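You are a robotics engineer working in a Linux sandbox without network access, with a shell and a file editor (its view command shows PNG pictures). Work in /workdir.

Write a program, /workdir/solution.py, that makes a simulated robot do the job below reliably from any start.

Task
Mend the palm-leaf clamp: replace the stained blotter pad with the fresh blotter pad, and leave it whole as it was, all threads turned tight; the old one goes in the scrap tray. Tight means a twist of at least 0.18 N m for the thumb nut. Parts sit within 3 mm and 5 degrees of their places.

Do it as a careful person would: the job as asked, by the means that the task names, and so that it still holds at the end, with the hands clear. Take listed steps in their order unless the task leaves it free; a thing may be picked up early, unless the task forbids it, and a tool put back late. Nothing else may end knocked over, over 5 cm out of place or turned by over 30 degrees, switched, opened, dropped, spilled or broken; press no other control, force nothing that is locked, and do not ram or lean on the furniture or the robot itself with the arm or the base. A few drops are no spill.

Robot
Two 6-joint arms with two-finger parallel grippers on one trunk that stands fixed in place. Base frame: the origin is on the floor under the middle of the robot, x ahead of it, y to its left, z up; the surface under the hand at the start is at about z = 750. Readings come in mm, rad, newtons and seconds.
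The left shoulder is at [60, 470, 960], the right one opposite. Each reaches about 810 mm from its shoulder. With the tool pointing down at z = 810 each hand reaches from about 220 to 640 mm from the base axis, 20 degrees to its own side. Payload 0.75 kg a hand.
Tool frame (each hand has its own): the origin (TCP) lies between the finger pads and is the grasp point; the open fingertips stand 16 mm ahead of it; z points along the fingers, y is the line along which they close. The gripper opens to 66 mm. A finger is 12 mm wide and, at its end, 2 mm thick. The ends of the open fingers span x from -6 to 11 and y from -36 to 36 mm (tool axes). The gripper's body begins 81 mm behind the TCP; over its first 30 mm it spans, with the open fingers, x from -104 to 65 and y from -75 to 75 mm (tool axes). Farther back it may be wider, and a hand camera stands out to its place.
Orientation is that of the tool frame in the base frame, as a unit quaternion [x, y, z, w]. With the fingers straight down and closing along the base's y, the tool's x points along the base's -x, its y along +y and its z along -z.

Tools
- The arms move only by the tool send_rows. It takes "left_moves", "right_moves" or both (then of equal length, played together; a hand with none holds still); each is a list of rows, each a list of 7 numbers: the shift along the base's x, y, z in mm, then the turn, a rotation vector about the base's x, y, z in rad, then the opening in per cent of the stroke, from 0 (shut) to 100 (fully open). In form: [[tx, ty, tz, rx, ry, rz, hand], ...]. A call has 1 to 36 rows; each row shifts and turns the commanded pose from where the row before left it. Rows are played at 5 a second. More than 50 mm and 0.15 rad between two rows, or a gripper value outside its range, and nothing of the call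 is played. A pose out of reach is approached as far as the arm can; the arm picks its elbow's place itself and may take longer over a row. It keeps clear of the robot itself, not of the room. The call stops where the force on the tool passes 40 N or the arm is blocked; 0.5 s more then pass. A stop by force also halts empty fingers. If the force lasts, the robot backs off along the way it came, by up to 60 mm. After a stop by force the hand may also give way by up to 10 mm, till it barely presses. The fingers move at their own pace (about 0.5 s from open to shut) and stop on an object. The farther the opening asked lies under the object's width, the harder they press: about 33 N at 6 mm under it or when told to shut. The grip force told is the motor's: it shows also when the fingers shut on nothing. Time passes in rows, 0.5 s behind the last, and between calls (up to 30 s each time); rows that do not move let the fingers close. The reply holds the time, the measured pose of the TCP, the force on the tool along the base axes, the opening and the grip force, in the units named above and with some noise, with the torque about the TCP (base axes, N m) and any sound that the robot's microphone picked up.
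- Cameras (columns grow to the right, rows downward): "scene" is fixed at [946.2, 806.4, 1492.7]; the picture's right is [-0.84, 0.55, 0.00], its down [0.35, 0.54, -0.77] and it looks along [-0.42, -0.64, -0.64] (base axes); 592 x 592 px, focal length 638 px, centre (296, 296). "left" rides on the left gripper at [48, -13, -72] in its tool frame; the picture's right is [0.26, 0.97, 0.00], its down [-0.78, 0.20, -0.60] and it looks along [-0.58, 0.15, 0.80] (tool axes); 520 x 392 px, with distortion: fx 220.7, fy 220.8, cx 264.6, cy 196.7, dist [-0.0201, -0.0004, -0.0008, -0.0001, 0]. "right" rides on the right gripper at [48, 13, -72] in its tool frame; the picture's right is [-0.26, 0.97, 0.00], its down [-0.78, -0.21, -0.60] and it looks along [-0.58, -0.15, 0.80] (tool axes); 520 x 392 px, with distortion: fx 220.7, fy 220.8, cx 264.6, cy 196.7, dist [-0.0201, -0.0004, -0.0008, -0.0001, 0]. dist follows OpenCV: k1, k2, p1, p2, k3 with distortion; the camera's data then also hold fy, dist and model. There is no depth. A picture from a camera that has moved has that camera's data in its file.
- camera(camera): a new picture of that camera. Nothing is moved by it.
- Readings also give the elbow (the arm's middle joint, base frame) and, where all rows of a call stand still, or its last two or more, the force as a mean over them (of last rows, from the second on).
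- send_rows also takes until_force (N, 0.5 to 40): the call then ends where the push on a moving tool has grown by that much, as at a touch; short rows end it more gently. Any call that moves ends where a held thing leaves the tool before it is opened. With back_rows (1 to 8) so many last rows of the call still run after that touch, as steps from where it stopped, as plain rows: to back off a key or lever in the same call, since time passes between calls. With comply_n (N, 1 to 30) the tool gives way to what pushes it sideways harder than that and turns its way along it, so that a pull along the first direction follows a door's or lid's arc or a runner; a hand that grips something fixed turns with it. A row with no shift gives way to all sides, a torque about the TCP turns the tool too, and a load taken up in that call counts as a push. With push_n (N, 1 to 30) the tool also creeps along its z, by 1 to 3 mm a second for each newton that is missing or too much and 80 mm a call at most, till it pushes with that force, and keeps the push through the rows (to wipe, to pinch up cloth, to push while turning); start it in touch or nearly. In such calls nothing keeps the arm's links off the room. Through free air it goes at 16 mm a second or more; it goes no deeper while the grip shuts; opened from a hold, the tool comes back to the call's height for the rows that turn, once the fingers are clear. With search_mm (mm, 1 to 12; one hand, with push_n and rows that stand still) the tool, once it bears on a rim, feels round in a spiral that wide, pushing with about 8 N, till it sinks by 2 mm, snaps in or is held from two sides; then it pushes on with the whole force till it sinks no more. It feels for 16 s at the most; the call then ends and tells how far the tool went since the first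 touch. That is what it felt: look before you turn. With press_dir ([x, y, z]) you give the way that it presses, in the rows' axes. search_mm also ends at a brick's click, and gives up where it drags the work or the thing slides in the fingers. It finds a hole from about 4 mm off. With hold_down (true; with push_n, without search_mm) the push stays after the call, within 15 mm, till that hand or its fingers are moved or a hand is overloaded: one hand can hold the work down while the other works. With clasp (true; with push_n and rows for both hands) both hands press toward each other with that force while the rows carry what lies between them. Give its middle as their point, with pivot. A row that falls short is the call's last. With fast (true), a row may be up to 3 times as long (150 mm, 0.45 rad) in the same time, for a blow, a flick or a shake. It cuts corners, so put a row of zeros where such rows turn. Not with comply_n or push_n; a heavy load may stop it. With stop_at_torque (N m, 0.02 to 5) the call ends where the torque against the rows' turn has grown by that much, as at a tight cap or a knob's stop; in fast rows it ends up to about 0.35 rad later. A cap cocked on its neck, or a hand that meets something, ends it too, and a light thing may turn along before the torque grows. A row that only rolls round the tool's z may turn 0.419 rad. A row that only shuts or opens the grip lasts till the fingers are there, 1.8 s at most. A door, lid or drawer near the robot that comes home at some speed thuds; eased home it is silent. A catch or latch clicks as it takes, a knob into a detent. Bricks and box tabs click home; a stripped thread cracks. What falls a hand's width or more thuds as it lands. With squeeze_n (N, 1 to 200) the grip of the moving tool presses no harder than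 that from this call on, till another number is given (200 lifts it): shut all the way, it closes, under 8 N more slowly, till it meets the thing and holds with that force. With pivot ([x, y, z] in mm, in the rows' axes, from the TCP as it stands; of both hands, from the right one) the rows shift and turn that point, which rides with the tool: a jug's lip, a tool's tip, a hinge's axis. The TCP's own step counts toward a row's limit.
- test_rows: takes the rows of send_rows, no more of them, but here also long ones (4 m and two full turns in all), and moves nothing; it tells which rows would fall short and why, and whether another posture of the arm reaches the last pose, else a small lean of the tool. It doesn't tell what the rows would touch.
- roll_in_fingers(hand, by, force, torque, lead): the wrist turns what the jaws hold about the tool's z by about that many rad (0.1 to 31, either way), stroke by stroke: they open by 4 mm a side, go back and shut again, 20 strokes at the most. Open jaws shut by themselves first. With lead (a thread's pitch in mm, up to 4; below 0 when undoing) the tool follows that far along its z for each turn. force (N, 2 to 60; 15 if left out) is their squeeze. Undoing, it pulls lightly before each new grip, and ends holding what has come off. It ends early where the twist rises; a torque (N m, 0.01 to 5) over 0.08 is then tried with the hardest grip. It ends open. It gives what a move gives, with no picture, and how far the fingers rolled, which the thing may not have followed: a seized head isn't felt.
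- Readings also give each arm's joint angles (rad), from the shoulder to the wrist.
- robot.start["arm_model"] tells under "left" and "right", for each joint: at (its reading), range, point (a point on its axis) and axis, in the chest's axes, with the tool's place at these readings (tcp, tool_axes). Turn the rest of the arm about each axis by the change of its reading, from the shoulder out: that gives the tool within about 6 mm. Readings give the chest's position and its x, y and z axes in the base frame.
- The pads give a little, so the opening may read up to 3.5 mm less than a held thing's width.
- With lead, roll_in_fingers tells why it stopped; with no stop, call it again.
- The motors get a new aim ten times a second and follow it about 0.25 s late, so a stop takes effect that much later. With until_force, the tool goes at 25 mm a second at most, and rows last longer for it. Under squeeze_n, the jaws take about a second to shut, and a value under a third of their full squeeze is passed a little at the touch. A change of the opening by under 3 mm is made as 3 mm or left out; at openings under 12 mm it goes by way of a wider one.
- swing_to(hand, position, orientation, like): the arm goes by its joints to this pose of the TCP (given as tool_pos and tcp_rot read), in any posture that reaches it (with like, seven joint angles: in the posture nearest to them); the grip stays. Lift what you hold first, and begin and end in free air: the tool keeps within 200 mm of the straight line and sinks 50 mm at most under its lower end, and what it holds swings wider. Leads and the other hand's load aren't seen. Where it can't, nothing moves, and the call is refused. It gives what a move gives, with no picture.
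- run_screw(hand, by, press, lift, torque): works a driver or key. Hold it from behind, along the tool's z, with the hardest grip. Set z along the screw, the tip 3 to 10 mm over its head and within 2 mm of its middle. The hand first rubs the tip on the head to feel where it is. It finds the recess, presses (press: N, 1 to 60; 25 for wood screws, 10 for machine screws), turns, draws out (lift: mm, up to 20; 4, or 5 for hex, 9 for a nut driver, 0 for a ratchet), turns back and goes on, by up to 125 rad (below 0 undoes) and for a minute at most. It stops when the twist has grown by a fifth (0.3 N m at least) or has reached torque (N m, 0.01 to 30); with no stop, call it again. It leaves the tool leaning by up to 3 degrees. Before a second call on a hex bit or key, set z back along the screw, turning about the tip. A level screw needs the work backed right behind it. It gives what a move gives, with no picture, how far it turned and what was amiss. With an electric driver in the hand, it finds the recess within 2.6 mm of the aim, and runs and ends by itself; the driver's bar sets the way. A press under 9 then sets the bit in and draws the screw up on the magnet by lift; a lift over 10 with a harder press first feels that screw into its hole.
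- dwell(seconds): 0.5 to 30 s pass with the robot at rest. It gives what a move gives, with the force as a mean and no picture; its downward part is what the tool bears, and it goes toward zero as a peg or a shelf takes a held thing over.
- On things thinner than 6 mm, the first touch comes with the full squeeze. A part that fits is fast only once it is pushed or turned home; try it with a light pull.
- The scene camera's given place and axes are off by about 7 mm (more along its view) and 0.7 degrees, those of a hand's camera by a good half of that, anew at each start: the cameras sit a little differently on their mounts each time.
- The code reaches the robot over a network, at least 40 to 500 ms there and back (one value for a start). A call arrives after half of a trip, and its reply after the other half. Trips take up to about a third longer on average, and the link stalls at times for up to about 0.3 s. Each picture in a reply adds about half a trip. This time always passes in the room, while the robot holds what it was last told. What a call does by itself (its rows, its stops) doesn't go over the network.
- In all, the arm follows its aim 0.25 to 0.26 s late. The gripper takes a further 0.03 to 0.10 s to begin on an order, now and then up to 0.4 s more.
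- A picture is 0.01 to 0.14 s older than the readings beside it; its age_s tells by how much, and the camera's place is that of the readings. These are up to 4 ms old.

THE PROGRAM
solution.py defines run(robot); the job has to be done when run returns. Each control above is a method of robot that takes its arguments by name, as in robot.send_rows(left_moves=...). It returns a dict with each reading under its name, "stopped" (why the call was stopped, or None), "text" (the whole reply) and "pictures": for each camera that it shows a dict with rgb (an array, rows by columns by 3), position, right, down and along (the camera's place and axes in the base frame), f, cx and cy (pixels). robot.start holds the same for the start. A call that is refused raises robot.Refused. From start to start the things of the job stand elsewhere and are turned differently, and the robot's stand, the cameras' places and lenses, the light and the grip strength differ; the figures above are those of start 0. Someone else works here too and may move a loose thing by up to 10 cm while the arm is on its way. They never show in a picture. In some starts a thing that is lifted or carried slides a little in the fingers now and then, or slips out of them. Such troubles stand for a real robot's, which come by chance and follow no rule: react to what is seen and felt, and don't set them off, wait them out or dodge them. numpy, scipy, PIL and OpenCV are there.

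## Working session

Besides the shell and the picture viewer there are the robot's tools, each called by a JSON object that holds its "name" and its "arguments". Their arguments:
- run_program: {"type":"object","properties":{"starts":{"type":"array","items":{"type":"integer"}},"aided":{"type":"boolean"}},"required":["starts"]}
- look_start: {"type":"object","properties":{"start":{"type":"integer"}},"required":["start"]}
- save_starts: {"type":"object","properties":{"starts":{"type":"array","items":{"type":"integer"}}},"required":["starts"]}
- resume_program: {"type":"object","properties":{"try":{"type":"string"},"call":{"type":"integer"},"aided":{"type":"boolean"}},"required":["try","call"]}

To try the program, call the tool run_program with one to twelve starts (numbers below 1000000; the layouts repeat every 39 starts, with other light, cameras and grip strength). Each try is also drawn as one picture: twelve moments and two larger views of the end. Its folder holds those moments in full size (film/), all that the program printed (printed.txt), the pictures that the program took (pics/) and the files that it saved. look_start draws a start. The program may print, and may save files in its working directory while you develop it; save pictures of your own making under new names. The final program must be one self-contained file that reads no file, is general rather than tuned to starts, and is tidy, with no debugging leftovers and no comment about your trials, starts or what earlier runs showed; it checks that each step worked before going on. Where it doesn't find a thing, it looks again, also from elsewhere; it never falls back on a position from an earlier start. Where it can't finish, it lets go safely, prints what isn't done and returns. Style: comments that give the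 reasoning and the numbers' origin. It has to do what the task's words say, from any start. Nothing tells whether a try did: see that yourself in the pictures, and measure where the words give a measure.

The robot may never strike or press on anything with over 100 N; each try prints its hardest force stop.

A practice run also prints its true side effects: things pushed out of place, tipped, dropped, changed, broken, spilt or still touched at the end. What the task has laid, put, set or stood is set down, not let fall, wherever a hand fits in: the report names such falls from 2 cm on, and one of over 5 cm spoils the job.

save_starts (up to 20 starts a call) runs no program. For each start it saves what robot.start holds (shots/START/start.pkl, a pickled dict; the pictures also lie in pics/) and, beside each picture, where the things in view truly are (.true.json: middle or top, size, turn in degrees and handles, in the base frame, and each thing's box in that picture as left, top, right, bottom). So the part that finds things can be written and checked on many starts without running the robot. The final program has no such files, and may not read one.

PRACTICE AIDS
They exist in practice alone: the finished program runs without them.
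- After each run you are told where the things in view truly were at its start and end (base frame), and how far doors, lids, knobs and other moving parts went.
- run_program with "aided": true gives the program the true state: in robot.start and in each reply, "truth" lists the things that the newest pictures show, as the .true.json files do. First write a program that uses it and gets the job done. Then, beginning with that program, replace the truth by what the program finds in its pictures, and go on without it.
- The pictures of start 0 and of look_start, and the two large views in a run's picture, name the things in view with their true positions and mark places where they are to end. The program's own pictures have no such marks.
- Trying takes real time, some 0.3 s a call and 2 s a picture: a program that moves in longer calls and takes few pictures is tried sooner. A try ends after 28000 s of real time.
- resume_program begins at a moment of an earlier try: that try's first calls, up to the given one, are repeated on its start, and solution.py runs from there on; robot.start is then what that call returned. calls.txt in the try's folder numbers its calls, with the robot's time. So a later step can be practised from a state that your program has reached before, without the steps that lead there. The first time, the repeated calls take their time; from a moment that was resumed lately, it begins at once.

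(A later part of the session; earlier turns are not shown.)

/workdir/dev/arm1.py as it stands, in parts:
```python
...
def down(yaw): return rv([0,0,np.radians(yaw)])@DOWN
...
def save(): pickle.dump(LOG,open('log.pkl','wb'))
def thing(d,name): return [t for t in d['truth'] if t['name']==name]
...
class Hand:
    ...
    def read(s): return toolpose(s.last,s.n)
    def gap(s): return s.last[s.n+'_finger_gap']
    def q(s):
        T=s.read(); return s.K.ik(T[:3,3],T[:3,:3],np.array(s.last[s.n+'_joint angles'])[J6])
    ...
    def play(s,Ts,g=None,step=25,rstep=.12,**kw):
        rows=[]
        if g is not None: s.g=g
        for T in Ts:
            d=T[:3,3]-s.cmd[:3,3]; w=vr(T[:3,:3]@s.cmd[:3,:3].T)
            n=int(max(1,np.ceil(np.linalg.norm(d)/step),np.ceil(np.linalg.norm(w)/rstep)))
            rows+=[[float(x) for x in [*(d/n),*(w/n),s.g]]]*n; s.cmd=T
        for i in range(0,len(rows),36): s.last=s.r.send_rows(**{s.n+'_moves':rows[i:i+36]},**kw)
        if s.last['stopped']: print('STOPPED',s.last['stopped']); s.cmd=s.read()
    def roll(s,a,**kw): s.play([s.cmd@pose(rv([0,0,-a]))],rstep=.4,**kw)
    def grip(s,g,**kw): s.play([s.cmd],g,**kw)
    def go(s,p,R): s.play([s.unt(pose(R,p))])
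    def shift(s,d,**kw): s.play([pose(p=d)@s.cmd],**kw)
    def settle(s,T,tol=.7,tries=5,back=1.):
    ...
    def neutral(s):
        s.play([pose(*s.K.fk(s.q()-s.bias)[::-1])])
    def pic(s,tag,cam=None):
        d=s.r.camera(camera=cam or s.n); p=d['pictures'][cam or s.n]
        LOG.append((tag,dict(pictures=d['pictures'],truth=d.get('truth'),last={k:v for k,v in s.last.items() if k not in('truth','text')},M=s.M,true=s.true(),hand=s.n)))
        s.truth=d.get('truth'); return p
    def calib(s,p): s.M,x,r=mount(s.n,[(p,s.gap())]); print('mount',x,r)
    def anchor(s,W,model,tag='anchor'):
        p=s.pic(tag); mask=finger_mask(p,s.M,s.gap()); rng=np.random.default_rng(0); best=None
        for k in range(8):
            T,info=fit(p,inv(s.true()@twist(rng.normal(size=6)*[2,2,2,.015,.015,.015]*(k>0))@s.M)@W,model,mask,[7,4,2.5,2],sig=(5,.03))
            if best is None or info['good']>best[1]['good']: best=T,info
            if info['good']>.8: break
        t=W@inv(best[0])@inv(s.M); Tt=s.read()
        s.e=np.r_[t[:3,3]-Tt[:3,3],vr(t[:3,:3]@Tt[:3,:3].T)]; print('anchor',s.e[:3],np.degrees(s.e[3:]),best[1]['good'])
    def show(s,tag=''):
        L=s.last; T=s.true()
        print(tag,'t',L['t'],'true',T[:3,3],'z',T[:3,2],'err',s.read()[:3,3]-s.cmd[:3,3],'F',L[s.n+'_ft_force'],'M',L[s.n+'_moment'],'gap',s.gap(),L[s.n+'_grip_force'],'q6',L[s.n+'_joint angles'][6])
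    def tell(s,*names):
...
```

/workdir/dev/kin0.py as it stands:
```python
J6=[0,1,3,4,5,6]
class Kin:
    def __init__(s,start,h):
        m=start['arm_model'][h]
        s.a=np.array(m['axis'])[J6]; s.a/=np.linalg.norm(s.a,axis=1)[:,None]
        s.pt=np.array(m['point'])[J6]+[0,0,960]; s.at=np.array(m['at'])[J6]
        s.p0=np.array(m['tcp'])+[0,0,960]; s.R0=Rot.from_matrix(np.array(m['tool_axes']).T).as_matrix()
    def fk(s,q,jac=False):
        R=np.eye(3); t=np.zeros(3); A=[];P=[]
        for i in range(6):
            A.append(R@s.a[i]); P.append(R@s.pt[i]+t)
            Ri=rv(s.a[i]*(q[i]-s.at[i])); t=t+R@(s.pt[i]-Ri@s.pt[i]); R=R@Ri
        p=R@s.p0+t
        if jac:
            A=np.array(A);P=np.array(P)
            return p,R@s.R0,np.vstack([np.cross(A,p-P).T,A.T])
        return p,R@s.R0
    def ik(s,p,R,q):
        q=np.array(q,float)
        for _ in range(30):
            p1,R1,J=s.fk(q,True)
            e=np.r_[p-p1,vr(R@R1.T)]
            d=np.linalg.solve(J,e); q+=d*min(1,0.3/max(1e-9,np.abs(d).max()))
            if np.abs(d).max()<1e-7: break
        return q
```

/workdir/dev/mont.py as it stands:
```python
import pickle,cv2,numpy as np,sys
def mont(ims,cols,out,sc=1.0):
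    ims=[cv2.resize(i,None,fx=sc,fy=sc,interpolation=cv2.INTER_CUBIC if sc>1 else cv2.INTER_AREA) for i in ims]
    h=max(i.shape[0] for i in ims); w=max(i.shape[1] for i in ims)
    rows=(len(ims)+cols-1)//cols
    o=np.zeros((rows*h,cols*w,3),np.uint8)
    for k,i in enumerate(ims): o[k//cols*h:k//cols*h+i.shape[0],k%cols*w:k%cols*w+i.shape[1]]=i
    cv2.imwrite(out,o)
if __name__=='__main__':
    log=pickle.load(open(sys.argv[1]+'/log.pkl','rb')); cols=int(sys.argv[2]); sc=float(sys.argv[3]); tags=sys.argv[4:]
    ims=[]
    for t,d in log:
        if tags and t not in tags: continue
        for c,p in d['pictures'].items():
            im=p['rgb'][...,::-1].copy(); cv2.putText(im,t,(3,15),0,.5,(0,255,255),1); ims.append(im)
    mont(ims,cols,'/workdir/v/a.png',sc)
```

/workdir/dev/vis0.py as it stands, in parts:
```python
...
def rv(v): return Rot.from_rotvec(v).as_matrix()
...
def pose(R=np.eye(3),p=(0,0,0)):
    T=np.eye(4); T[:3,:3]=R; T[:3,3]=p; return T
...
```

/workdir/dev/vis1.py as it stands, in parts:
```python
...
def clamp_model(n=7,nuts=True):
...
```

{"name": "run_program", "arguments": {"starts": [0], "aided": true}}

```text
start 0: the program ran to its end; ended at 168 s after 96 calls; force stops 0; side effects: none; picture: runs/008_start0/film.png
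truly, at the start (base frame, mm): blotter pad middle [410.0, 65.0, 770.0], turned -90.0 degrees; dark leaf bundle middle [410.0, 65.0, 781.0], turned -90.0 degrees; fresh blotter pad middle [494.0, -174.0, 755.0], turned -91.0 degrees; pale leaf bundle middle [410.0, 65.0, 804.0], turned -90.0 degrees; blotter pad middle [410.0, 65.0, 816.0], turned -90.0 degrees; clamp board middle [410.0, 65.0, 829.0], turned -90.0 degrees; thumb nut middle [410.0, 130.0, 845.0], turned -90.0 degrees; thumb nut middle [410.0, 0.0, 845.0], turned -90.0 degrees; stained blotter pad middle [410.0, 65.0, 793.0], turned -90.0 degrees; scrap top [380.0, -275.0, 754.0], turned -90.0 degrees; clamp bed middle [410.0, 65.0, 797.0], turned -90.0 degrees; leaflet middle [428.0, 453.0, 883.0], turned -91.0 degrees; scrap tray middle [380.0, -275.0, 761.0], turned -90.0 degrees; fanned book middle [680.0, -12.0, 853.0], turned -71.0 degrees; toppled book middle [718.0, 175.0, 765.0], turned -174.0 degrees
truly, at the end (base frame, mm): blotter pad middle [410.0, 66.0, 770.0], turned -90.0 degrees; dark leaf bundle middle [410.0, 66.0, 781.0], turned -90.0 degrees; fresh blotter pad middle [494.0, -174.0, 755.0], turned -91.0 degrees; pale leaf bundle middle [410.0, 66.0, 804.0], turned -90.0 degrees; blotter pad middle [410.0, 66.0, 816.0], turned -90.0 degrees; clamp board middle [410.0, 66.0, 829.0], turned -90.0 degrees; thumb nut middle [410.0, 130.0, 850.0], turned -114.0 degrees; thumb nut middle [410.0, 1.0, 845.0], turned -90.0 degrees; stained blotter pad middle [410.0, 66.0, 793.0], turned -90.0 degrees; scrap top [380.0, -275.0, 754.0], turned -90.0 degrees; clamp bed middle [410.0, 66.0, 797.0], turned -90.0 degrees; fanned book middle [680.0, -12.0, 853.0], turned -71.0 degrees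; leaflet middle [428.0, 453.0, 883.0], turned -91.0 degrees; toppled book middle [718.0, 175.0, 765.0], turned -174.0 degrees; scrap tray middle [380.0, -275.0, 761.0], turned -90.0 degrees
]
turned t 85.8 true [408.49 129.88 867.84] z [ 0.  0. -1.] err [-4.91  2.4   1.6 ] F [0.0, -0.3, 10.1] M [0.26, 0.36, -0.03] gap 25.1 32.1 q6 0.771
[([410.0, 130.0, 848.0], 64.0, 0), ([410.0, 0.0, 845.0], -90.0, 0), ([410.0, 65.0, 797.0], -90.0, 0)]
turned t 94.2 true [408.89 129.98 867.34] z [ 0.  0. -1.] err [-4.51  2.5   1.1 ] F [-2.3, 0.5, 9.6] M [0.18, 0.33, -0.01] gap 25.1 32.3 q6 0.773
[([410.0, 131.0, 849.0], -115.0, 0), ([410.0, 1.0, 845.0], -90.0, 0), ([410.0, 66.0, 797.0], -90.0, 0)]
turned t 102.7 true [408.59 129.88 867.54] z [ 0.  0. -1.] err [-4.81  2.4   1.3 ] F [-0.8, 0.5, 10.9] M [0.32, 0.27, -0.08] gap 25.1 32.7 q6 0.773
[([410.0, 131.0, 849.0], 65.0, 0), ([410.0, 1.0, 845.0], -90.0, 0), ([410.0, 66.0, 797.0], -90.0, 0)]
turned t 111.5 true [409.19 130.18 867.54] z [ 0. -0. -1.] err [-4.21  2.7   1.3 ] F [1.1, -0.5, 9.1] M [0.24, 0.33, 0.0] gap 25.1 31.9 q6 0.773
[([410.0, 131.0, 850.0], -115.0, 0), ([410.0, 1.0, 845.0], -90.0, 0), ([410.0, 66.0, 797.0], -90.0, 0)]
turned t 120.2 true [409.09 129.58 867.04] z [-0.  0. -1.] err [-4.31  2.1   0.8 ] F [-1.1, 1.2, 9.2] M [0.15, 0.36, 0.02] gap 25.1 32.2 q6 0.771
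[([410.0, 131.0, 850.0], 65.0, 0), ([410.0, 1.0, 845.0], -90.0, 0), ([410.0, 66.0, 797.0], -90.0, 0)]
turned t 128.7 true [408.49 129.58 867.74] z [ 0.  0. -1.] err [-4.91  2.1   1.5 ] F [-1.6, 0.8, 9.9] M [0.16, 0.34, -0.04] gap 25.1 31.7 q6 0.777
[([410.0, 130.0, 850.0], -115.0, 0), ([410.0, 1.0, 845.0], -90.0, 0), ([410.0, 66.0, 797.0], -90.0, 0)]
turned t 137.1 true [408.49 129.68 867.24] z [ 0. -0. -1.] err [-4.91  2.2   1.  ] F [1.1, -1.9, 10.1] M [0.24, 0.37, -0.01] gap 25.1 31.9 q6 0.775
[([410.0, 130.0, 850.0], 65.0, 0), ([410.0, 1.0, 845.0], -90.0, 0), ([410.0, 66.0, 797.0], -90.0, 0)]
turned t 145.4 true [407.99 129.68 866.94] z [-0.  0. -1.] err [-5.41  2.2   0.7 ] F [-0.3, -0.4, 8.9] M [0.15, 0.38, 0.02] gap 25.1 31.7 q6 0.778
[([410.0, 130.0, 850.0], -115.0, 0), ([410.0, 1.0, 845.0], -90.0, 0), ([410.0, 66.0, 797.0], -90.0, 0)]
turned t 154.2 true [408.59 129.78 867.04] z [ 0.  0. -1.] err [-4.81  2.3   0.8 ] F [-1.5, 0.0, 9.6] M [0.21, 0.36, -0.03] gap 25.1 32.4 q6 0.777
[([410.0, 130.0, 850.0], 66.0, 0), ([410.0, 1.0, 845.0], -90.0, 0), ([410.0, 66.0, 797.0], -90.0, 0)]
turned t 162.9 true [409.19 129.78 867.54] z [ 0. -0. -1.] err [-4.21  2.3   1.3 ] F [0.1, -0.6, 10.5] M [0.25, 0.35, 0.01] gap 25.1 32.7 q6 0.777
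[([410.0, 130.0, 850.0], -114.0, 0), ([410.0, 1.0, 845.0], -90.0, 0), ([410.0, 66.0, 797.0], -90.0, 0)]
```

```bash
cd /workdir; sed -n 6,32p runs/008_start0/printed.txt | cut -c1-170; python - <<'E'
import pickle,cv2,sys
sys.path.insert(0,'dev')
from mont import mont
log=dict(pickle.load(open('runs/008_start0/log.pkl','rb')))
mont([log[f'roll{i}']['pictures']['left']['rgb'][100:250,180:350,::-1] for i in (0,2,5,9,15)],5,'v/a.png',2)
E
```

```text
  settle [-0.35  0.61  0.96] [0.11 0.18 0.2 ]
  settle [-0.35  0.21 -0.04] [-0.05  0.18 -0.13]
anchor [1.09 1.78 0.14] [ 0.92  0.55 -0.9 ] 0.941908713692946
  settle [-0.91 -0.22  1.14] [ 0.03 -0.18  0.24]
  settle [ 0.59  0.58 -0.86] [-0.13 -0.18 -0.25]
  settle [ 0.19  0.28 -0.06] [ 0.03 -0.02 -0.25]
at nut t 25.1 true [410.19 130.28 860.94] z [ 0.  0. -1.] err [0.08 1.68 4.75] F [1.1, -1.3, 2.5] M [0.22, 0.12, 0.01] gap 66.0 0.1 q6 -0.789
turned t 33.6 true [409.19 129.58 862.84] z [-0.  0. -1.] err [-4.21  2.1  -3.4 ] F [-0.9, -0.1, 4.4] M [-0.01, 0.24, -0.03] gap 27.1 31.9 q6 0.773
[([410.0, 130.0, 845.0], 89.0, 0), ([410.0, 0.0, 845.0], -90.0, 0), ([410.0, 65.0, 797.0], -90.0, 0)]
turned t 42.3 true [408.99 129.88 864.24] z [ 0.  0. -1.] err [-4.41  2.4  -2.  ] F [2.8, -2.6, 6.2] M [0.32, 0.25, -0.02] gap 27.1 32.5 q6 0.77
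[([410.0, 131.0, 846.0], -93.0, 0), ([410.0, 1.0, 845.0], -90.0, 0), ([410.0, 66.0, 797.0], -90.0, 0)]
turned t 50.8 true [409.29 129.98 866.74] z [ 0.  0. -1.] err [-4.11  2.5   0.5 ] F [-0.4, -0.1, 9.8] M [0.4, 0.31, -0.01] gap 26.7 31.9 q6 0.771
[([410.0, 131.0, 846.0], 83.0, 0), ([410.0, 1.0, 845.0], -90.0, 0), ([410.0, 66.0, 797.0], -90.0, 0)]
turned t 59.5 true [406.99 129.88 866.54] z [-0.    0.01 -1.  ] err [-6.41  2.4   0.3 ] F [-4.0, 4.2, 5.3] M [0.18, 0.35, 0.02] gap 25.1 29.7 q6 0.773
[([410.0, 131.0, 847.0], -114.0, 0), ([410.0, 1.0, 845.0], -90.0, 0), ([410.0, 66.0, 797.0], -90.0, 0)]
turned t 68.5 true [407.69 129.88 867.44] z [ 0.  0. -1.] err [-5.71  2.4   1.2 ] F [-1.0, -0.9, 9.3] M [0.28, 0.34, -0.02] gap 25.1 32.0 q6 0.771
[([410.0, 131.0, 847.0], 65.0, 0), ([410.0, 1.0, 845.0], -90.0, 0), ([410.0, 66.0, 797.0], -90.0, 0)]
turned t 76.9 true [408.69 129.88 866.74] z [ 0.  0. -1.] err [-4.71  2.4   0.5 ] F [0.9, -1.0, 8.7] M [0.25, 0.34, -0.03] gap 25.1 32.1 q6 0.773
[([410.0, 131.0, 848.0], -115.0, 0), ([410.0, 1.0, 845.0], -90.0, 0), ([410.0, 66.0, 797.0], -90.0, 0)]
turned t 85.8 true [408.49 129.88 867.84] z [ 0.  0. -1.] err [-4.91  2.4   1.6 ] F [0.0, -0.3, 10.1] M [0.26, 0.36, -0.03] gap 25.1 32.1 q6 0.771
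[([410.0, 130.0, 848.0], 64.0, 0), ([410.0, 0.0, 845.0], -90.0, 0), ([410.0, 65.0, 797.0], -90.0, 0)]
turned t 94.2 true [408.89 129.98 867.34] z [ 0.  0. -1.] err [-4.51  2.5   1.1 ] F [-2.3, 0.5, 9.6] M [0.18, 0.33, -0.01] gap 25.1 32.3 q6 0.773
[([410.0, 131.0, 849.0], -115.0, 0), ([410.0, 1.0, 845.0], -90.0, 0), ([410.0, 66.0, 797.0], -90.0, 0)]
turned t 102.7 true [408.59 129.88 867.54] z [ 0.  0. -1.] err [-4.81  2.4   1.3 ] F [-0.8, 0.5, 10.9] M [0.32, 0.27, -0.08] gap 25.1 32.7 q6 0.773
[([410.0, 131.0, 849.0], 65.0, 0), ([410.0, 1.0, 845.0], -90.0, 0), ([410.0, 66.0, 797.0], -90.0, 0)]
turned t 111.5 true [409.19 130.18 867.54] z [ 0. -0. -1.] err [-4.21  2.7   1.3 ] F [1.1, -0.5, 9.1] M [0.24, 0.33, 0.0] gap 25.1 31.9 q6 0.773
[([410.0, 131.0, 850.0], -115.0, 0), ([410.0, 1.0, 845.0], -90.0, 0), ([410.0, 66.0, 797.0], -90.0, 0)]
```

View /workdir/v/a.png

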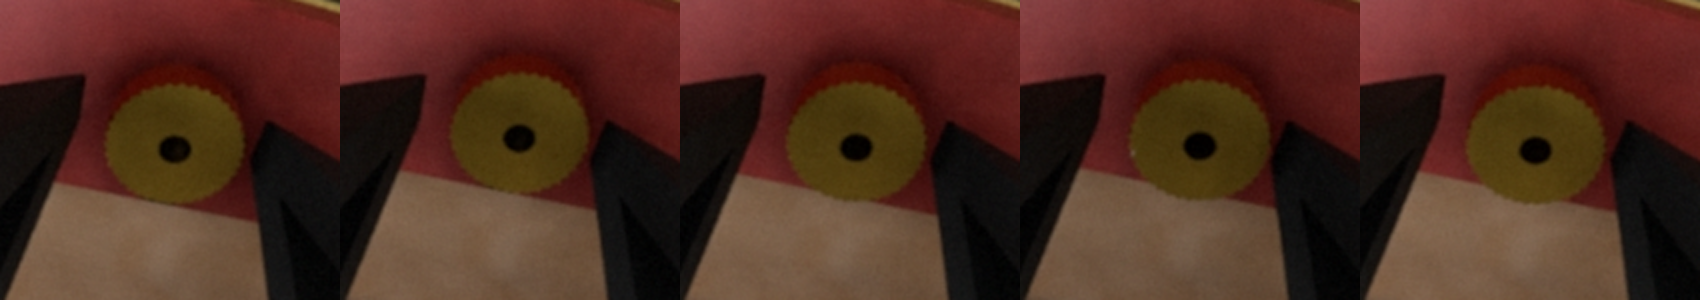

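```bash
cd /workdir
cat > dev/e4.py <<'E'
def run(robot):
    try: main(robot)
    finally: save()
def tell(L,*n): print('    ',[(t['name'][:6],t['centre'],t['yaw'],t['tilt']) for t in L.truth if t['name'] in n])
def main(robot):
    L=Hand(robot,'left')
    bed=np.array(thing(robot.start,'clamp bed')[0]['centre']); bed[2]=750
    W=pose(rv([0,0,np.pi/2]),bed); full=clamp_model(); bare=clamp_model(nuts=False)
    L.go(bed+[-30,20,260],down(0)); L.go(bed+[0,30,180],down(-90)); L.calib(L.pic('cal')); L.anchor(W,full)
    for k,y in enumerate([-65,65]):
        L.go(bed+[0,y,150],down(-90))
        L.settle(pose(down(-90),bed+[0,y,135]),tries=2); L.anchor(W,full if k==0 else bare)
        L.settle(pose(down(-90),bed+[0,y,106.5]),back=.7,tries=3); L.show('at nut')
        if k==0: L.neutral()
        L.grip(58); L.roll(-np.pi/2)
        for i in range(11):
            L.grip(30 if i==0 else 37); L.roll(np.pi); L.show('turned')
            if i==10: break
            L.grip(58)
            if i%3==0: L.pic(f'roll{i}'); tell(L,'thumb nut')
            L.roll(-np.pi)
        L.roll(-np.pi/2); L.shift([0,0,50]); L.show('up'); L.pic(f'up{k}'); tell(L,'thumb nut','clamp bed')
        L.go(bed+[-100,y*.4+200,150],down(-90)); L.pic(f'over{k}')
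        L.go(bed+[-100,y*.4+200,40],down(-90)); L.show('low')
        for j in range(4): L.shift([0,0,-7]); L.show('lower')
        L.pic(f'set{k}'); tell(L,'thumb nut'); L.grip(70); L.shift([0,0,60]); L.pic(f'left{k}'); tell(L,'thumb nut'); L.g=100
        L.go(bed+[-100,y*.4+200,170],down(-90))
    L.go(bed+[0,0,160],down(-90)); L.settle(pose(down(-90),bed+[0,0,125]),tries=2); L.anchor(W,bare,'board')
    L.settle(pose(down(-90),bed+[0,-4,74+16.5]),back=.6,tries=3); L.pic('atboard'); L.neutral(); L.grip(70); L.show('board gripped')
    for j in range(5): L.shift([0,0,8]); L.show('lift')
    L.shift([0,0,15]); L.pic('held'); tell(L,'clamp board','clamp bed','blotter pad')
    L.shift([-45,0,0]); L.pic('held2'); L.shift([-25,0,0]); L.pic('held3');  L.pic('scene','scene')
E
cat dev/vis0.py dev/vis1.py dev/kin0.py dev/arm1.py dev/e4.py > solution.py
```

```text
(no output)
```

{"name": "run_program", "arguments": {"starts": [0], "aided": true}}

```text
start 0: the program ran to its end; ended at 277 s after 165 calls; force stops 4, the hardest at 47 N; side effects: none; picture: runs/009_start0/film.png
truly, at the start (base frame, mm): blotter pad middle [410.0, 65.0, 770.0], turned -90.0 degrees; dark leaf bundle middle [410.0, 65.0, 781.0], turned -90.0 degrees; fresh blotter pad middle [494.0, -174.0, 755.0], turned -91.0 degrees; pale leaf bundle middle [410.0, 65.0, 804.0], turned -90.0 degrees; blotter pad middle [410.0, 65.0, 816.0], turned -90.0 degrees; clamp board middle [410.0, 65.0, 829.0], turned -90.0 degrees; thumb nut middle [410.0, 130.0, 845.0], turned -90.0 degrees; thumb nut middle [410.0, 0.0, 845.0], turned -90.0 degrees; stained blotter pad middle [410.0, 65.0, 793.0], turned -90.0 degrees; scrap top [380.0, -275.0, 754.0], turned -90.0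 degrees; clamp bed middle [410.0, 65.0, 797.0], turned -90.0 degrees; leaflet middle [428.0, 453.0, 883.0], turned -91.0 degrees; scrap tray middle [380.0, -275.0, 761.0], turned -90.0 degrees; fanned book middle [680.0, -12.0, 853.0], turned -71.0 degrees; toppled book middle [718.0, 175.0, 765.0], turned -174.0 degrees
truly, at the end (base frame, mm): blotter pad middle [377.0, 74.0, 770.0], turned -84.0 degrees; dark leaf bundle middle [377.0, 73.0, 781.0], turned -84.0 degrees; fresh blotter pad middle [494.0, -174.0, 755.0], turned -91.0 degrees; pale leaf bundle middle [378.0, 74.0, 804.0], turned -84.0 degrees; blotter pad middle [378.0, 74.0, 816.0], turned -84.0 degrees; clamp board middle [378.0, 72.0, 829.0], turned -84.0 degrees; thumb nut middle [370.0, 138.0, 849.0], turned -63.0 degrees; thumb nut middle [385.0, 9.0, 848.0], turned 169.0 degrees; stained blotter pad middle [378.0, 74.0, 793.0], turned -84.0 degrees; scrap top [380.0, -275.0, 754.0], turned -90.0 degrees; clamp bed middle [377.0, 73.0, 797.0], turned -83.0 degrees; scrap tray middle [380.0, -275.0, 761.0], turned -90.0 degrees; fanned book middle [680.0, -12.0, 853.0], turned -71.0 degrees; toppled book middle [718.0, 175.0, 765.0], turned -174.0 degrees; leaflet middle [426.0, 478.0, 883.0], turned -96.0 degrees
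 176.68 855.81] z [ 0.05 -0.07 -1.  ] err [ 0.3 -0.1  6.8] F [-2.1, 5.1, 14.8] M [1.0, 1.69, -0.21] gap 24.1 30.0 q6 -0.796
lower t 239.6 true [359.92 176.78 855.21] z [ 0.05 -0.08 -1.  ] err [ 1.7  0.  13.2] F [-5.1, 7.9, 28.8] M [1.11, 2.42, -0.25] gap 24.1 30.5 q6 -0.799
STOPPED stopped in row 1 (left hand): the force on the tool passed its limit at 42 N (the readings are from after the stop); the commanded pose is now the measured one
lower t 241.0 true [362.92 177.28 855.71] z [ 0.06 -0.08 -0.99] err [0. 0. 0.] F [-0.4, 0.5, -1.8] M [0.18, 0.22, 0.04] gap 24.4 31.2 q6 -0.794
lower t 242.1 true [363.02 177.18 855.61] z [ 0.06 -0.08 -0.99] err [ 0.1 -0.1  6.9] F [-1.2, 3.7, 14.1] M [0.6, 0.79, 0.06] gap 24.4 31.3 q6 -0.794
     [('thumb ', [363.0, 180.0, 849.0], -67.0, 0), ('thumb ', [374.0, 50.0, 848.0], 167.0, 0)]
     [('thumb ', [341.0, 184.0, 859.0], -68.0, 4), ('thumb ', [366.0, 57.0, 853.0], 173.0, 3)]
STOPPED stopped in row 2 (left hand): the force on the tool passed its limit at 40 N (the readings are from after the stop); the commanded pose is now the measured one
  settle [ 5.22 -7.72 -5.09] [-1.43  0.56 -0.02]
  settle [0.02 0.28 1.21] [-0.29 -0.24  0.16]
anchor [-3.55 -5.09 -0.63] [ 0.07 -1.64 -0.34] 0.554140127388535
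  settle [ 3.95  1.11 11.87] [-0.91 -0.51 -0.01]
  settle [ 4.15  0.71 11.87] [-0.5  -0.75 -0.01]
  settle [ 4.25  0.11 11.77] [-0.82 -0.76 -0.01]
board gripped t 265.4 true [410.05  58.91 852.57] z [ 0.01 -0.01 -1.  ] err [ 8.99 -8.47 25.31] F [-1.2, 3.8, 21.2] M [0.37, 0.63, -0.17] gap 46.9 2.3 q6 -0.738
lift t 266.6 true [409.65  59.01 852.67] z [ 0.01 -0.01 -1.  ] err [ 8.59 -8.37 17.41] F [-3.3, 4.4, 10.6] M [-0.1, 0.11, -0.11] gap 46.2 0.3 q6 -0.737
lift t 267.7 true [407.55  60.71 852.57] z [ 0.  0. -1.] err [ 6.49 -6.67  9.31] F [-7.4, 7.0, 1.1] M [-0.21, -0.14, 0.0] gap 45.9 0.0 q6 -0.723
lift t 268.8 true [406.25  61.01 854.87] z [-0.01  0.01 -1.  ] err [ 5.19 -6.37  3.61] F [-5.4, 7.2, -1.4] M [-0.22, -0.13, 0.0] gap 45.9 0.0 q6 -0.723
lift t 270.0 true [405.75  61.21 859.37] z [-0.01  0.02 -1.  ] err [ 4.69 -6.17  0.11] F [-2.8, 4.9, -2.3] M [-0.19, -0.14, 0.01] gap 45.9 0.0 q6 -0.723
lift t 271.1 true [405.35  61.61 863.37] z [-0.02  0.02 -1.  ] err [ 4.29 -5.77 -3.89] F [-1.7, 2.4, -2.7] M [-0.21, -0.15, -0.04] gap 45.9 0.1 q6 -0.723
     [('blotte', [377.0, 74.0, 770.0], -84.0, 0), ('blotte', [378.0, 74.0, 816.0], -84.0, 0), ('clamp ', [378.0, 72.0, 829.0], -84.0, 0), ('clamp ', [377.0, 73.0, 797.0], -83.0, 0)]
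```

```bash
cd /workdir; sed -n 3,32p runs/009_start0/printed.txt | cut -c1-175
```

```text
  settle [ 0.23  0.12 -9.1 ] [0.7  0.78 0.16]
  settle [ 0.13 -0.08 -1.3 ] [ 0.14  0.04 -0.41]
anchor [1.08 2.39 0.31] [ 1.05  0.03 -0.67] 0.8951612903225806
  settle [-0.42  1.89  0.91] [-0.16 -0.21  0.31]
  settle [-0.62 -0.61  1.41] [-0.08  0.03 -0.18]
  settle [-0.12 -0.11  0.51] [-0.08  0.03 -0.02]
at nut t 19.9 true [409.88  -0.11 857.01] z [-0. -0. -1.] err [0.56 2.91 0.36] F [-8.2, 10.6, 0.6] M [-0.11, -0.2, 0.01] gap 66.0 0.1 q6 -0.63
turned t 28.4 true [408.38  -0.81 862.81] z [ 0.  0. -1.] err [-3.52  3.14 -5.91] F [-0.9, 0.9, 1.9] M [0.02, 0.26, -0.01] gap 27.1 32.6 q6 0.929
     [('thumb ', [410.0, 130.0, 845.0], -90.0, 0), ('thumb ', [410.0, 0.0, 845.0], 89.0, 0)]
STOPPED stopped in row 4 (left hand): the held thing left the tool; the commanded pose is now the measured one
turned t 36.2 true [420.18  12.49 861.91] z [-0.    0.02 -1.  ] err [0. 0. 0.] F [8.7, -10.6, 5.8] M [0.09, 0.12, -0.07] gap 24.1 1.8 q6 -0.911
turned t 44.0 true [405.28   4.39 861.21] z [-0.01  0.05 -1.  ] err [-14.9  -8.1  -0.7] F [-8.2, 4.3, 3.3] M [-0.26, 0.14, 0.01] gap 23.8 29.8 q6 0.091
turned t 52.7 true [406.38   3.39 858.31] z [-0.    0.04 -1.  ] err [-13.8  -9.1  -3.6] F [-12.7, 13.3, -5.5] M [-0.19, -0.09, 0.0] gap 26.4 7.5 q6 0.087
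     [('thumb ', [410.0, 130.0, 845.0], -90.0, 0), ('thumb ', [410.0, 0.0, 846.0], -5.0, 0)]
turned t 60.8 true [405.48   4.09 861.01] z [-0.01  0.05 -1.  ] err [-14.7  -8.4  -0.9] F [-11.1, 10.0, 0.6] M [0.09, 0.09, -0.01] gap 25.7 4.0 q6 0.082
turned t 68.7 true [405.78   3.69 860.91] z [-0.    0.05 -1.  ] err [-14.4  -8.8  -1. ] F [-14.5, 15.1, 0.2] M [-0.05, -0.14, -0.05] gap 25.4 7.8 q6 0.087
turned t 76.2 true [405.68   3.69 861.71] z [-0.    0.05 -1.  ] err [-14.5  -8.8  -0.2] F [-14.3, 15.4, -0.9] M [-0.03, -0.14, -0.04] gap 25.7 3.3 q6 0.084
     [('thumb ', [410.0, 130.0, 845.0], -90.0, 0), ('thumb ', [410.0, 0.0, 847.0], 34.0, 0)]
turned t 84.4 true [406.08   5.19 861.51] z [-0.    0.05 -1.  ] err [-14.1  -7.3  -0.4] F [-12.2, 14.1, -0.2] M [0.47, -0.06, 0.0] gap 24.8 4.5 q6 0.075
turned t 92.4 true [405.78   3.39 862.01] z [-0.    0.05 -1.  ] err [-14.4  -9.1   0.1] F [-15.3, 15.7, -0.3] M [-0.11, -0.11, -0.05] gap 25.7 5.0 q6 0.084
turned t 100.2 true [405.18   4.49 858.21] z [-0.01  0.04 -1.  ] err [-15.   -8.   -3.7] F [-12.8, 12.8, -4.5] M [-0.16, 0.01, -0.03] gap 25.4 4.9 q6 0.082
     [('thumb ', [410.0, 130.0, 845.0], -90.0, 0), ('thumb ', [410.0, 0.0, 848.0], 85.0, 0)]
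turned t 108.6 true [405.98   3.69 860.11] z [-0.01  0.05 -1.  ] err [-14.2  -8.8  -1.8] F [-1.8, -2.4, 3.3] M [0.22, 0.1, -0.06] gap 25.4 6.1 q6 0.087
STOPPED stopped in row 4 (left hand): the held thing left the tool; the commanded pose is now the measured one
up t 112.4 true [419.28  11.99 916.31] z [-0.02  0.01 -1.  ] err [-0.4  1.   5.3] F [-5.0, 7.2, 0.4] M [-0.14, -0.07, -0.03] gap 24.4 0.0 q6 -1.485
     [('thumb ', [410.0, 130.0, 845.0], -90.0, 0), ('thumb ', [410.0, 0.0, 848.0], 162.0, 0), ('clamp ', [410.0, 65.0, 797.0], -90.0, 0)]
low t 118.8 true [311.48 237.39 806.51] z [ 0.02 -0.   -1.  ] err [ 1.48 -1.61 16.51] F [1.3, -1.5, 3.2] M [0.07, 0.15, 0.07] gap 24.4 0.1 q6 -0.799
lower t 119.9 true [311.28 237.49 799.21] z [ 0.02 -0.   -1.  ] err [ 1.28 -1.51 16.21] F [0.8, -1.3, 4.3] M [0.16, 0.21, 0.05] gap 24.4 0.2 q6 -0.799
lower t 121.0 true [311.58 237.19 792.51] z [ 0.02 -0.   -1.  ] err [ 1.58 -1.81 16.51] F [0.4, -0.6, 3.4] M [0.15, 0.19, 0.05] gap 24.4 0.0 q6 -0.799
lower t 122.2 true [311.58 237.29 785.31] z [ 0.02 -0.   -1.  ] err [ 1.58 -1.71 16.31] F [1.3, -1.1, 3.0] M [0.15, 0.22, 0.05] gap 24.4 0.1 q6 -0.796
```

```bash
cd /workdir
sed -i "s/if s.last\['stopped'\]: print('STOPPED',s.last\['stopped'\]); s.cmd=s.read()/if s.last['stopped']: s.show('STOP'); s.pic('stop'); raise RuntimeError(s.last['stopped'])/" dev/arm1.py
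python - <<'E'
s=open('/workdir/dev/e4.py').read()
s=s.replace("        if k==0: L.neutral()\n","").replace("L.grip(30 if i==0 else 37)","L.grip(25)").replace("L.neutral(); ","").replace("106.5","105.5")
s=s.replace("    for k,y in","""    for d in (40,-40):
        L.shift([0,0,d]); L.show('moved')
        for t in (2,4,8,16): L.last=robot.dwell(seconds=t); L.show('  dwell')
    for k,y in""")
open('/workdir/dev/e4.py','w').write(s)
s=open('/workdir/dev/arm1.py').read()
s=s.replace("""print(tag,'t',L['t'],'true',T[:3,3],'z',T[:3,2],'err',s.read()[:3,3]-s.cmd[:3,3],'F',L[s.n+'_ft_force'],'M',L[s.n+'_moment'],'gap',s.gap(),L[s.n+'_grip_force'],'q6',L[s.n+'_joint angles'][6])""",
"""print(tag,int(L['t']),T[:3,3].round(1),'tilt',np.degrees(T[:2,2]).round(1),'qerr',((s.q()-s.K.ik(s.cmd[:3,3],s.cmd[:3,:3],s.q()))*1e3).round().astype(int),'F',L[s.n+'_ft_force'],'Mz',L[s.n+'_moment'][2],'gap',s.gap(),L[s.n+'_grip_force'])""")
open('/workdir/dev/arm1.py','w').write(s)
E
cat dev/vis0.py dev/vis1.py dev/kin0.py dev/arm1.py dev/e4.py > solution.py
```

```text
(no output)
```

{"name": "run_program", "arguments": {"starts": [0], "aided": true}}

```text
start 0: the program crashed; ended at 92 s after 23 calls; force stops 0; side effects: pl board is still touched; picture: runs/010_start0/film.png
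truly, at the start (base frame, mm): blotter pad middle [410.0, 65.0, 770.0], turned -90.0 degrees; dark leaf bundle middle [410.0, 65.0, 781.0], turned -90.0 degrees; fresh blotter pad middle [494.0, -174.0, 755.0], turned -91.0 degrees; pale leaf bundle middle [410.0, 65.0, 804.0], turned -90.0 degrees; blotter pad middle [410.0, 65.0, 816.0], turned -90.0 degrees; clamp board middle [410.0, 65.0, 829.0], turned -90.0 degrees; thumb nut middle [410.0, 130.0, 845.0], turned -90.0 degrees; thumb nut middle [410.0, 0.0, 845.0], turned -90.0 degrees; stained blotter pad middle [410.0, 65.0, 793.0], turned -90.0 degrees; scrap top [380.0, -275.0, 754.0], turned -90.0 degrees; clamp bed middle [410.0, 65.0, 797.0], turned -90.0 degrees; leaflet middle [428.0, 453.0, 883.0], turned -91.0 degrees; scrap tray middle [380.0, -275.0, 761.0], turned -90.0 degrees; fanned book middle [680.0, -12.0, 853.0], turned -71.0 degrees; toppled book middle [718.0, 175.0, 765.0], turned -174.0 degrees
truly, at the end (base frame, mm): blotter pad middle [424.0, 64.0, 770.0], turned -97.0 degrees; dark leaf bundle middle [424.0, 64.0, 781.0], turned -97.0 degrees; fresh blotter pad middle [494.0, -174.0, 755.0], turned -91.0 degrees; pale leaf bundle middle [424.0, 64.0, 804.0], turned -97.0 degrees; blotter pad middle [424.0, 64.0, 816.0], turned -97.0 degrees; clamp board middle [424.0, 64.0, 829.0], turned -97.0 degrees; thumb nut middle [431.0, 129.0, 845.0], turned -97.0 degrees; thumb nut middle [416.0, -1.0, 845.0], turned -98.0 degrees; stained blotter pad middle [424.0, 64.0, 793.0], turned -97.0 degrees; scrap top [380.0, -275.0, 754.0], turned -90.0 degrees; clamp bed middle [424.0, 64.0, 797.0], turned -97.0 degrees; fanned book middle [680.0, -12.0, 853.0], turned -71.0 degrees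; scrap tray middle [380.0, -275.0, 761.0], turned -90.0 degrees; toppled book middle [718.0, 175.0, 765.0], turned -174.0 degrees
t [-1.9  2.3] qerr [ -2  22 -27   5  33  -5] F [-3.0, 3.9, -2.0] Mz 0.0 gap 66.0 0.0
  dwell 15 [410.9  96.8 967.2] tilt [-1.8  2.3] qerr [ -1  23 -31   3  35  -4] F [-1.3, 2.4, -2.2] Mz -0.02 gap 66.0 0.0
  dwell 24 [411.2  96.6 967.6] tilt [-1.6  2.2] qerr [ -1  21 -28   3  31  -4] F [-0.7, 1.1, -0.7] Mz -0.01 gap 66.0 0.0
  dwell 41 [411.2  96.4 968. ] tilt [-1.6  2.2] qerr [ -1  22 -31   3  33  -4] F [0.2, -0.6, -0.8] Mz 0.0 gap 66.0 0.0
moved 43 [411.3  95.8 935.2] tilt [-1.1  1.7] qerr [  0   9 -33   2  36  -6] F [0.0, -0.2, 3.9] Mz -0.05 gap 66.0 0.1
  dwell 45 [411.1  96.2 934.3] tilt [-1.2  1.8] qerr [  0   9 -30   2  35  -3] F [-0.3, 0.0, 2.7] Mz 0.0 gap 66.0 0.0
  dwell 50 [411.   96.3 932.8] tilt [-1.4  1.9] qerr [  0  13 -31   3  37  -3] F [-0.5, 1.1, 1.8] Mz 0.03 gap 66.0 0.1
  dwell 59 [411.   96.7 931.5] tilt [-1.5  2. ] qerr [ -1  14 -29   3  35  -4] F [-0.5, 0.6, 1.2] Mz 0.01 gap 66.0 0.0
  dwell 76 [410.7  97.  930.2] tilt [-1.5  2.1] qerr [ -1  14 -26   3  33  -4] F [-1.3, 0.6, 0.1] Mz 0.0 gap 66.0 0.0
  settle [-0.01  0.52 -5.65] [0.53 0.67 0.11]
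  settle [-1.41  0.22 -1.45] [ 0.13  0.1  -0.21]
anchor [1.46 2.06 0.97] [ 0.97 -0.14 -0.81] 0.8951612903225806
  settle [-0.84  0.86 -1.83] [-0.24  0.1  -0.16]
  settle [ 0.36 -0.24 -0.53] [0.16 0.03 0.33]
at nut 88 [410.4  -0.2 855. ] tilt [-0.   0.2] qerr [ -4  11 -18   5  26  -7] F [-11.1, 13.6, -0.9] Mz 0.01 gap 66.0 0.1
STOP 91 [412.8  -0.6 855.3] tilt [0.6 0.3] qerr [ -4  17 -32  -5  28  56] F [9.2, -12.3, 5.3] Mz -0.06 gap 38.0 0.1
Traceback (most recent call last):
  File "solution.py", line 205, in run
    try: main(robot)
         ~~~~^^^^^^^
  File "solution.py", line 220, in main
    L.grip(58); L.roll(-np.pi/2)
                ~~~~~~^^^^^^^^^^
  File "solution.py", line 168, in roll
    def roll(s,a,**kw): s.play([s.cmd@pose(rv([0,0,-a]))],rstep=.4,**kw)
                        ~~~~~~^^^^^^^^^^^^^^^^^^^^^^^^^^^^^^^^^^^^^^^^^^
  File "solution.py", line 167, in play
    if s.last['stopped']: s.show('STOP'); s.pic('stop'); raise RuntimeError(s.last['stopped'])
                                                         ^^^^^^^^^^^^^^^^^^^^^^^^^^^^^^^^^^^^^
RuntimeError: stopped in row 4 (left hand): the held thing left the tool; the commanded pose is now the measured one
```

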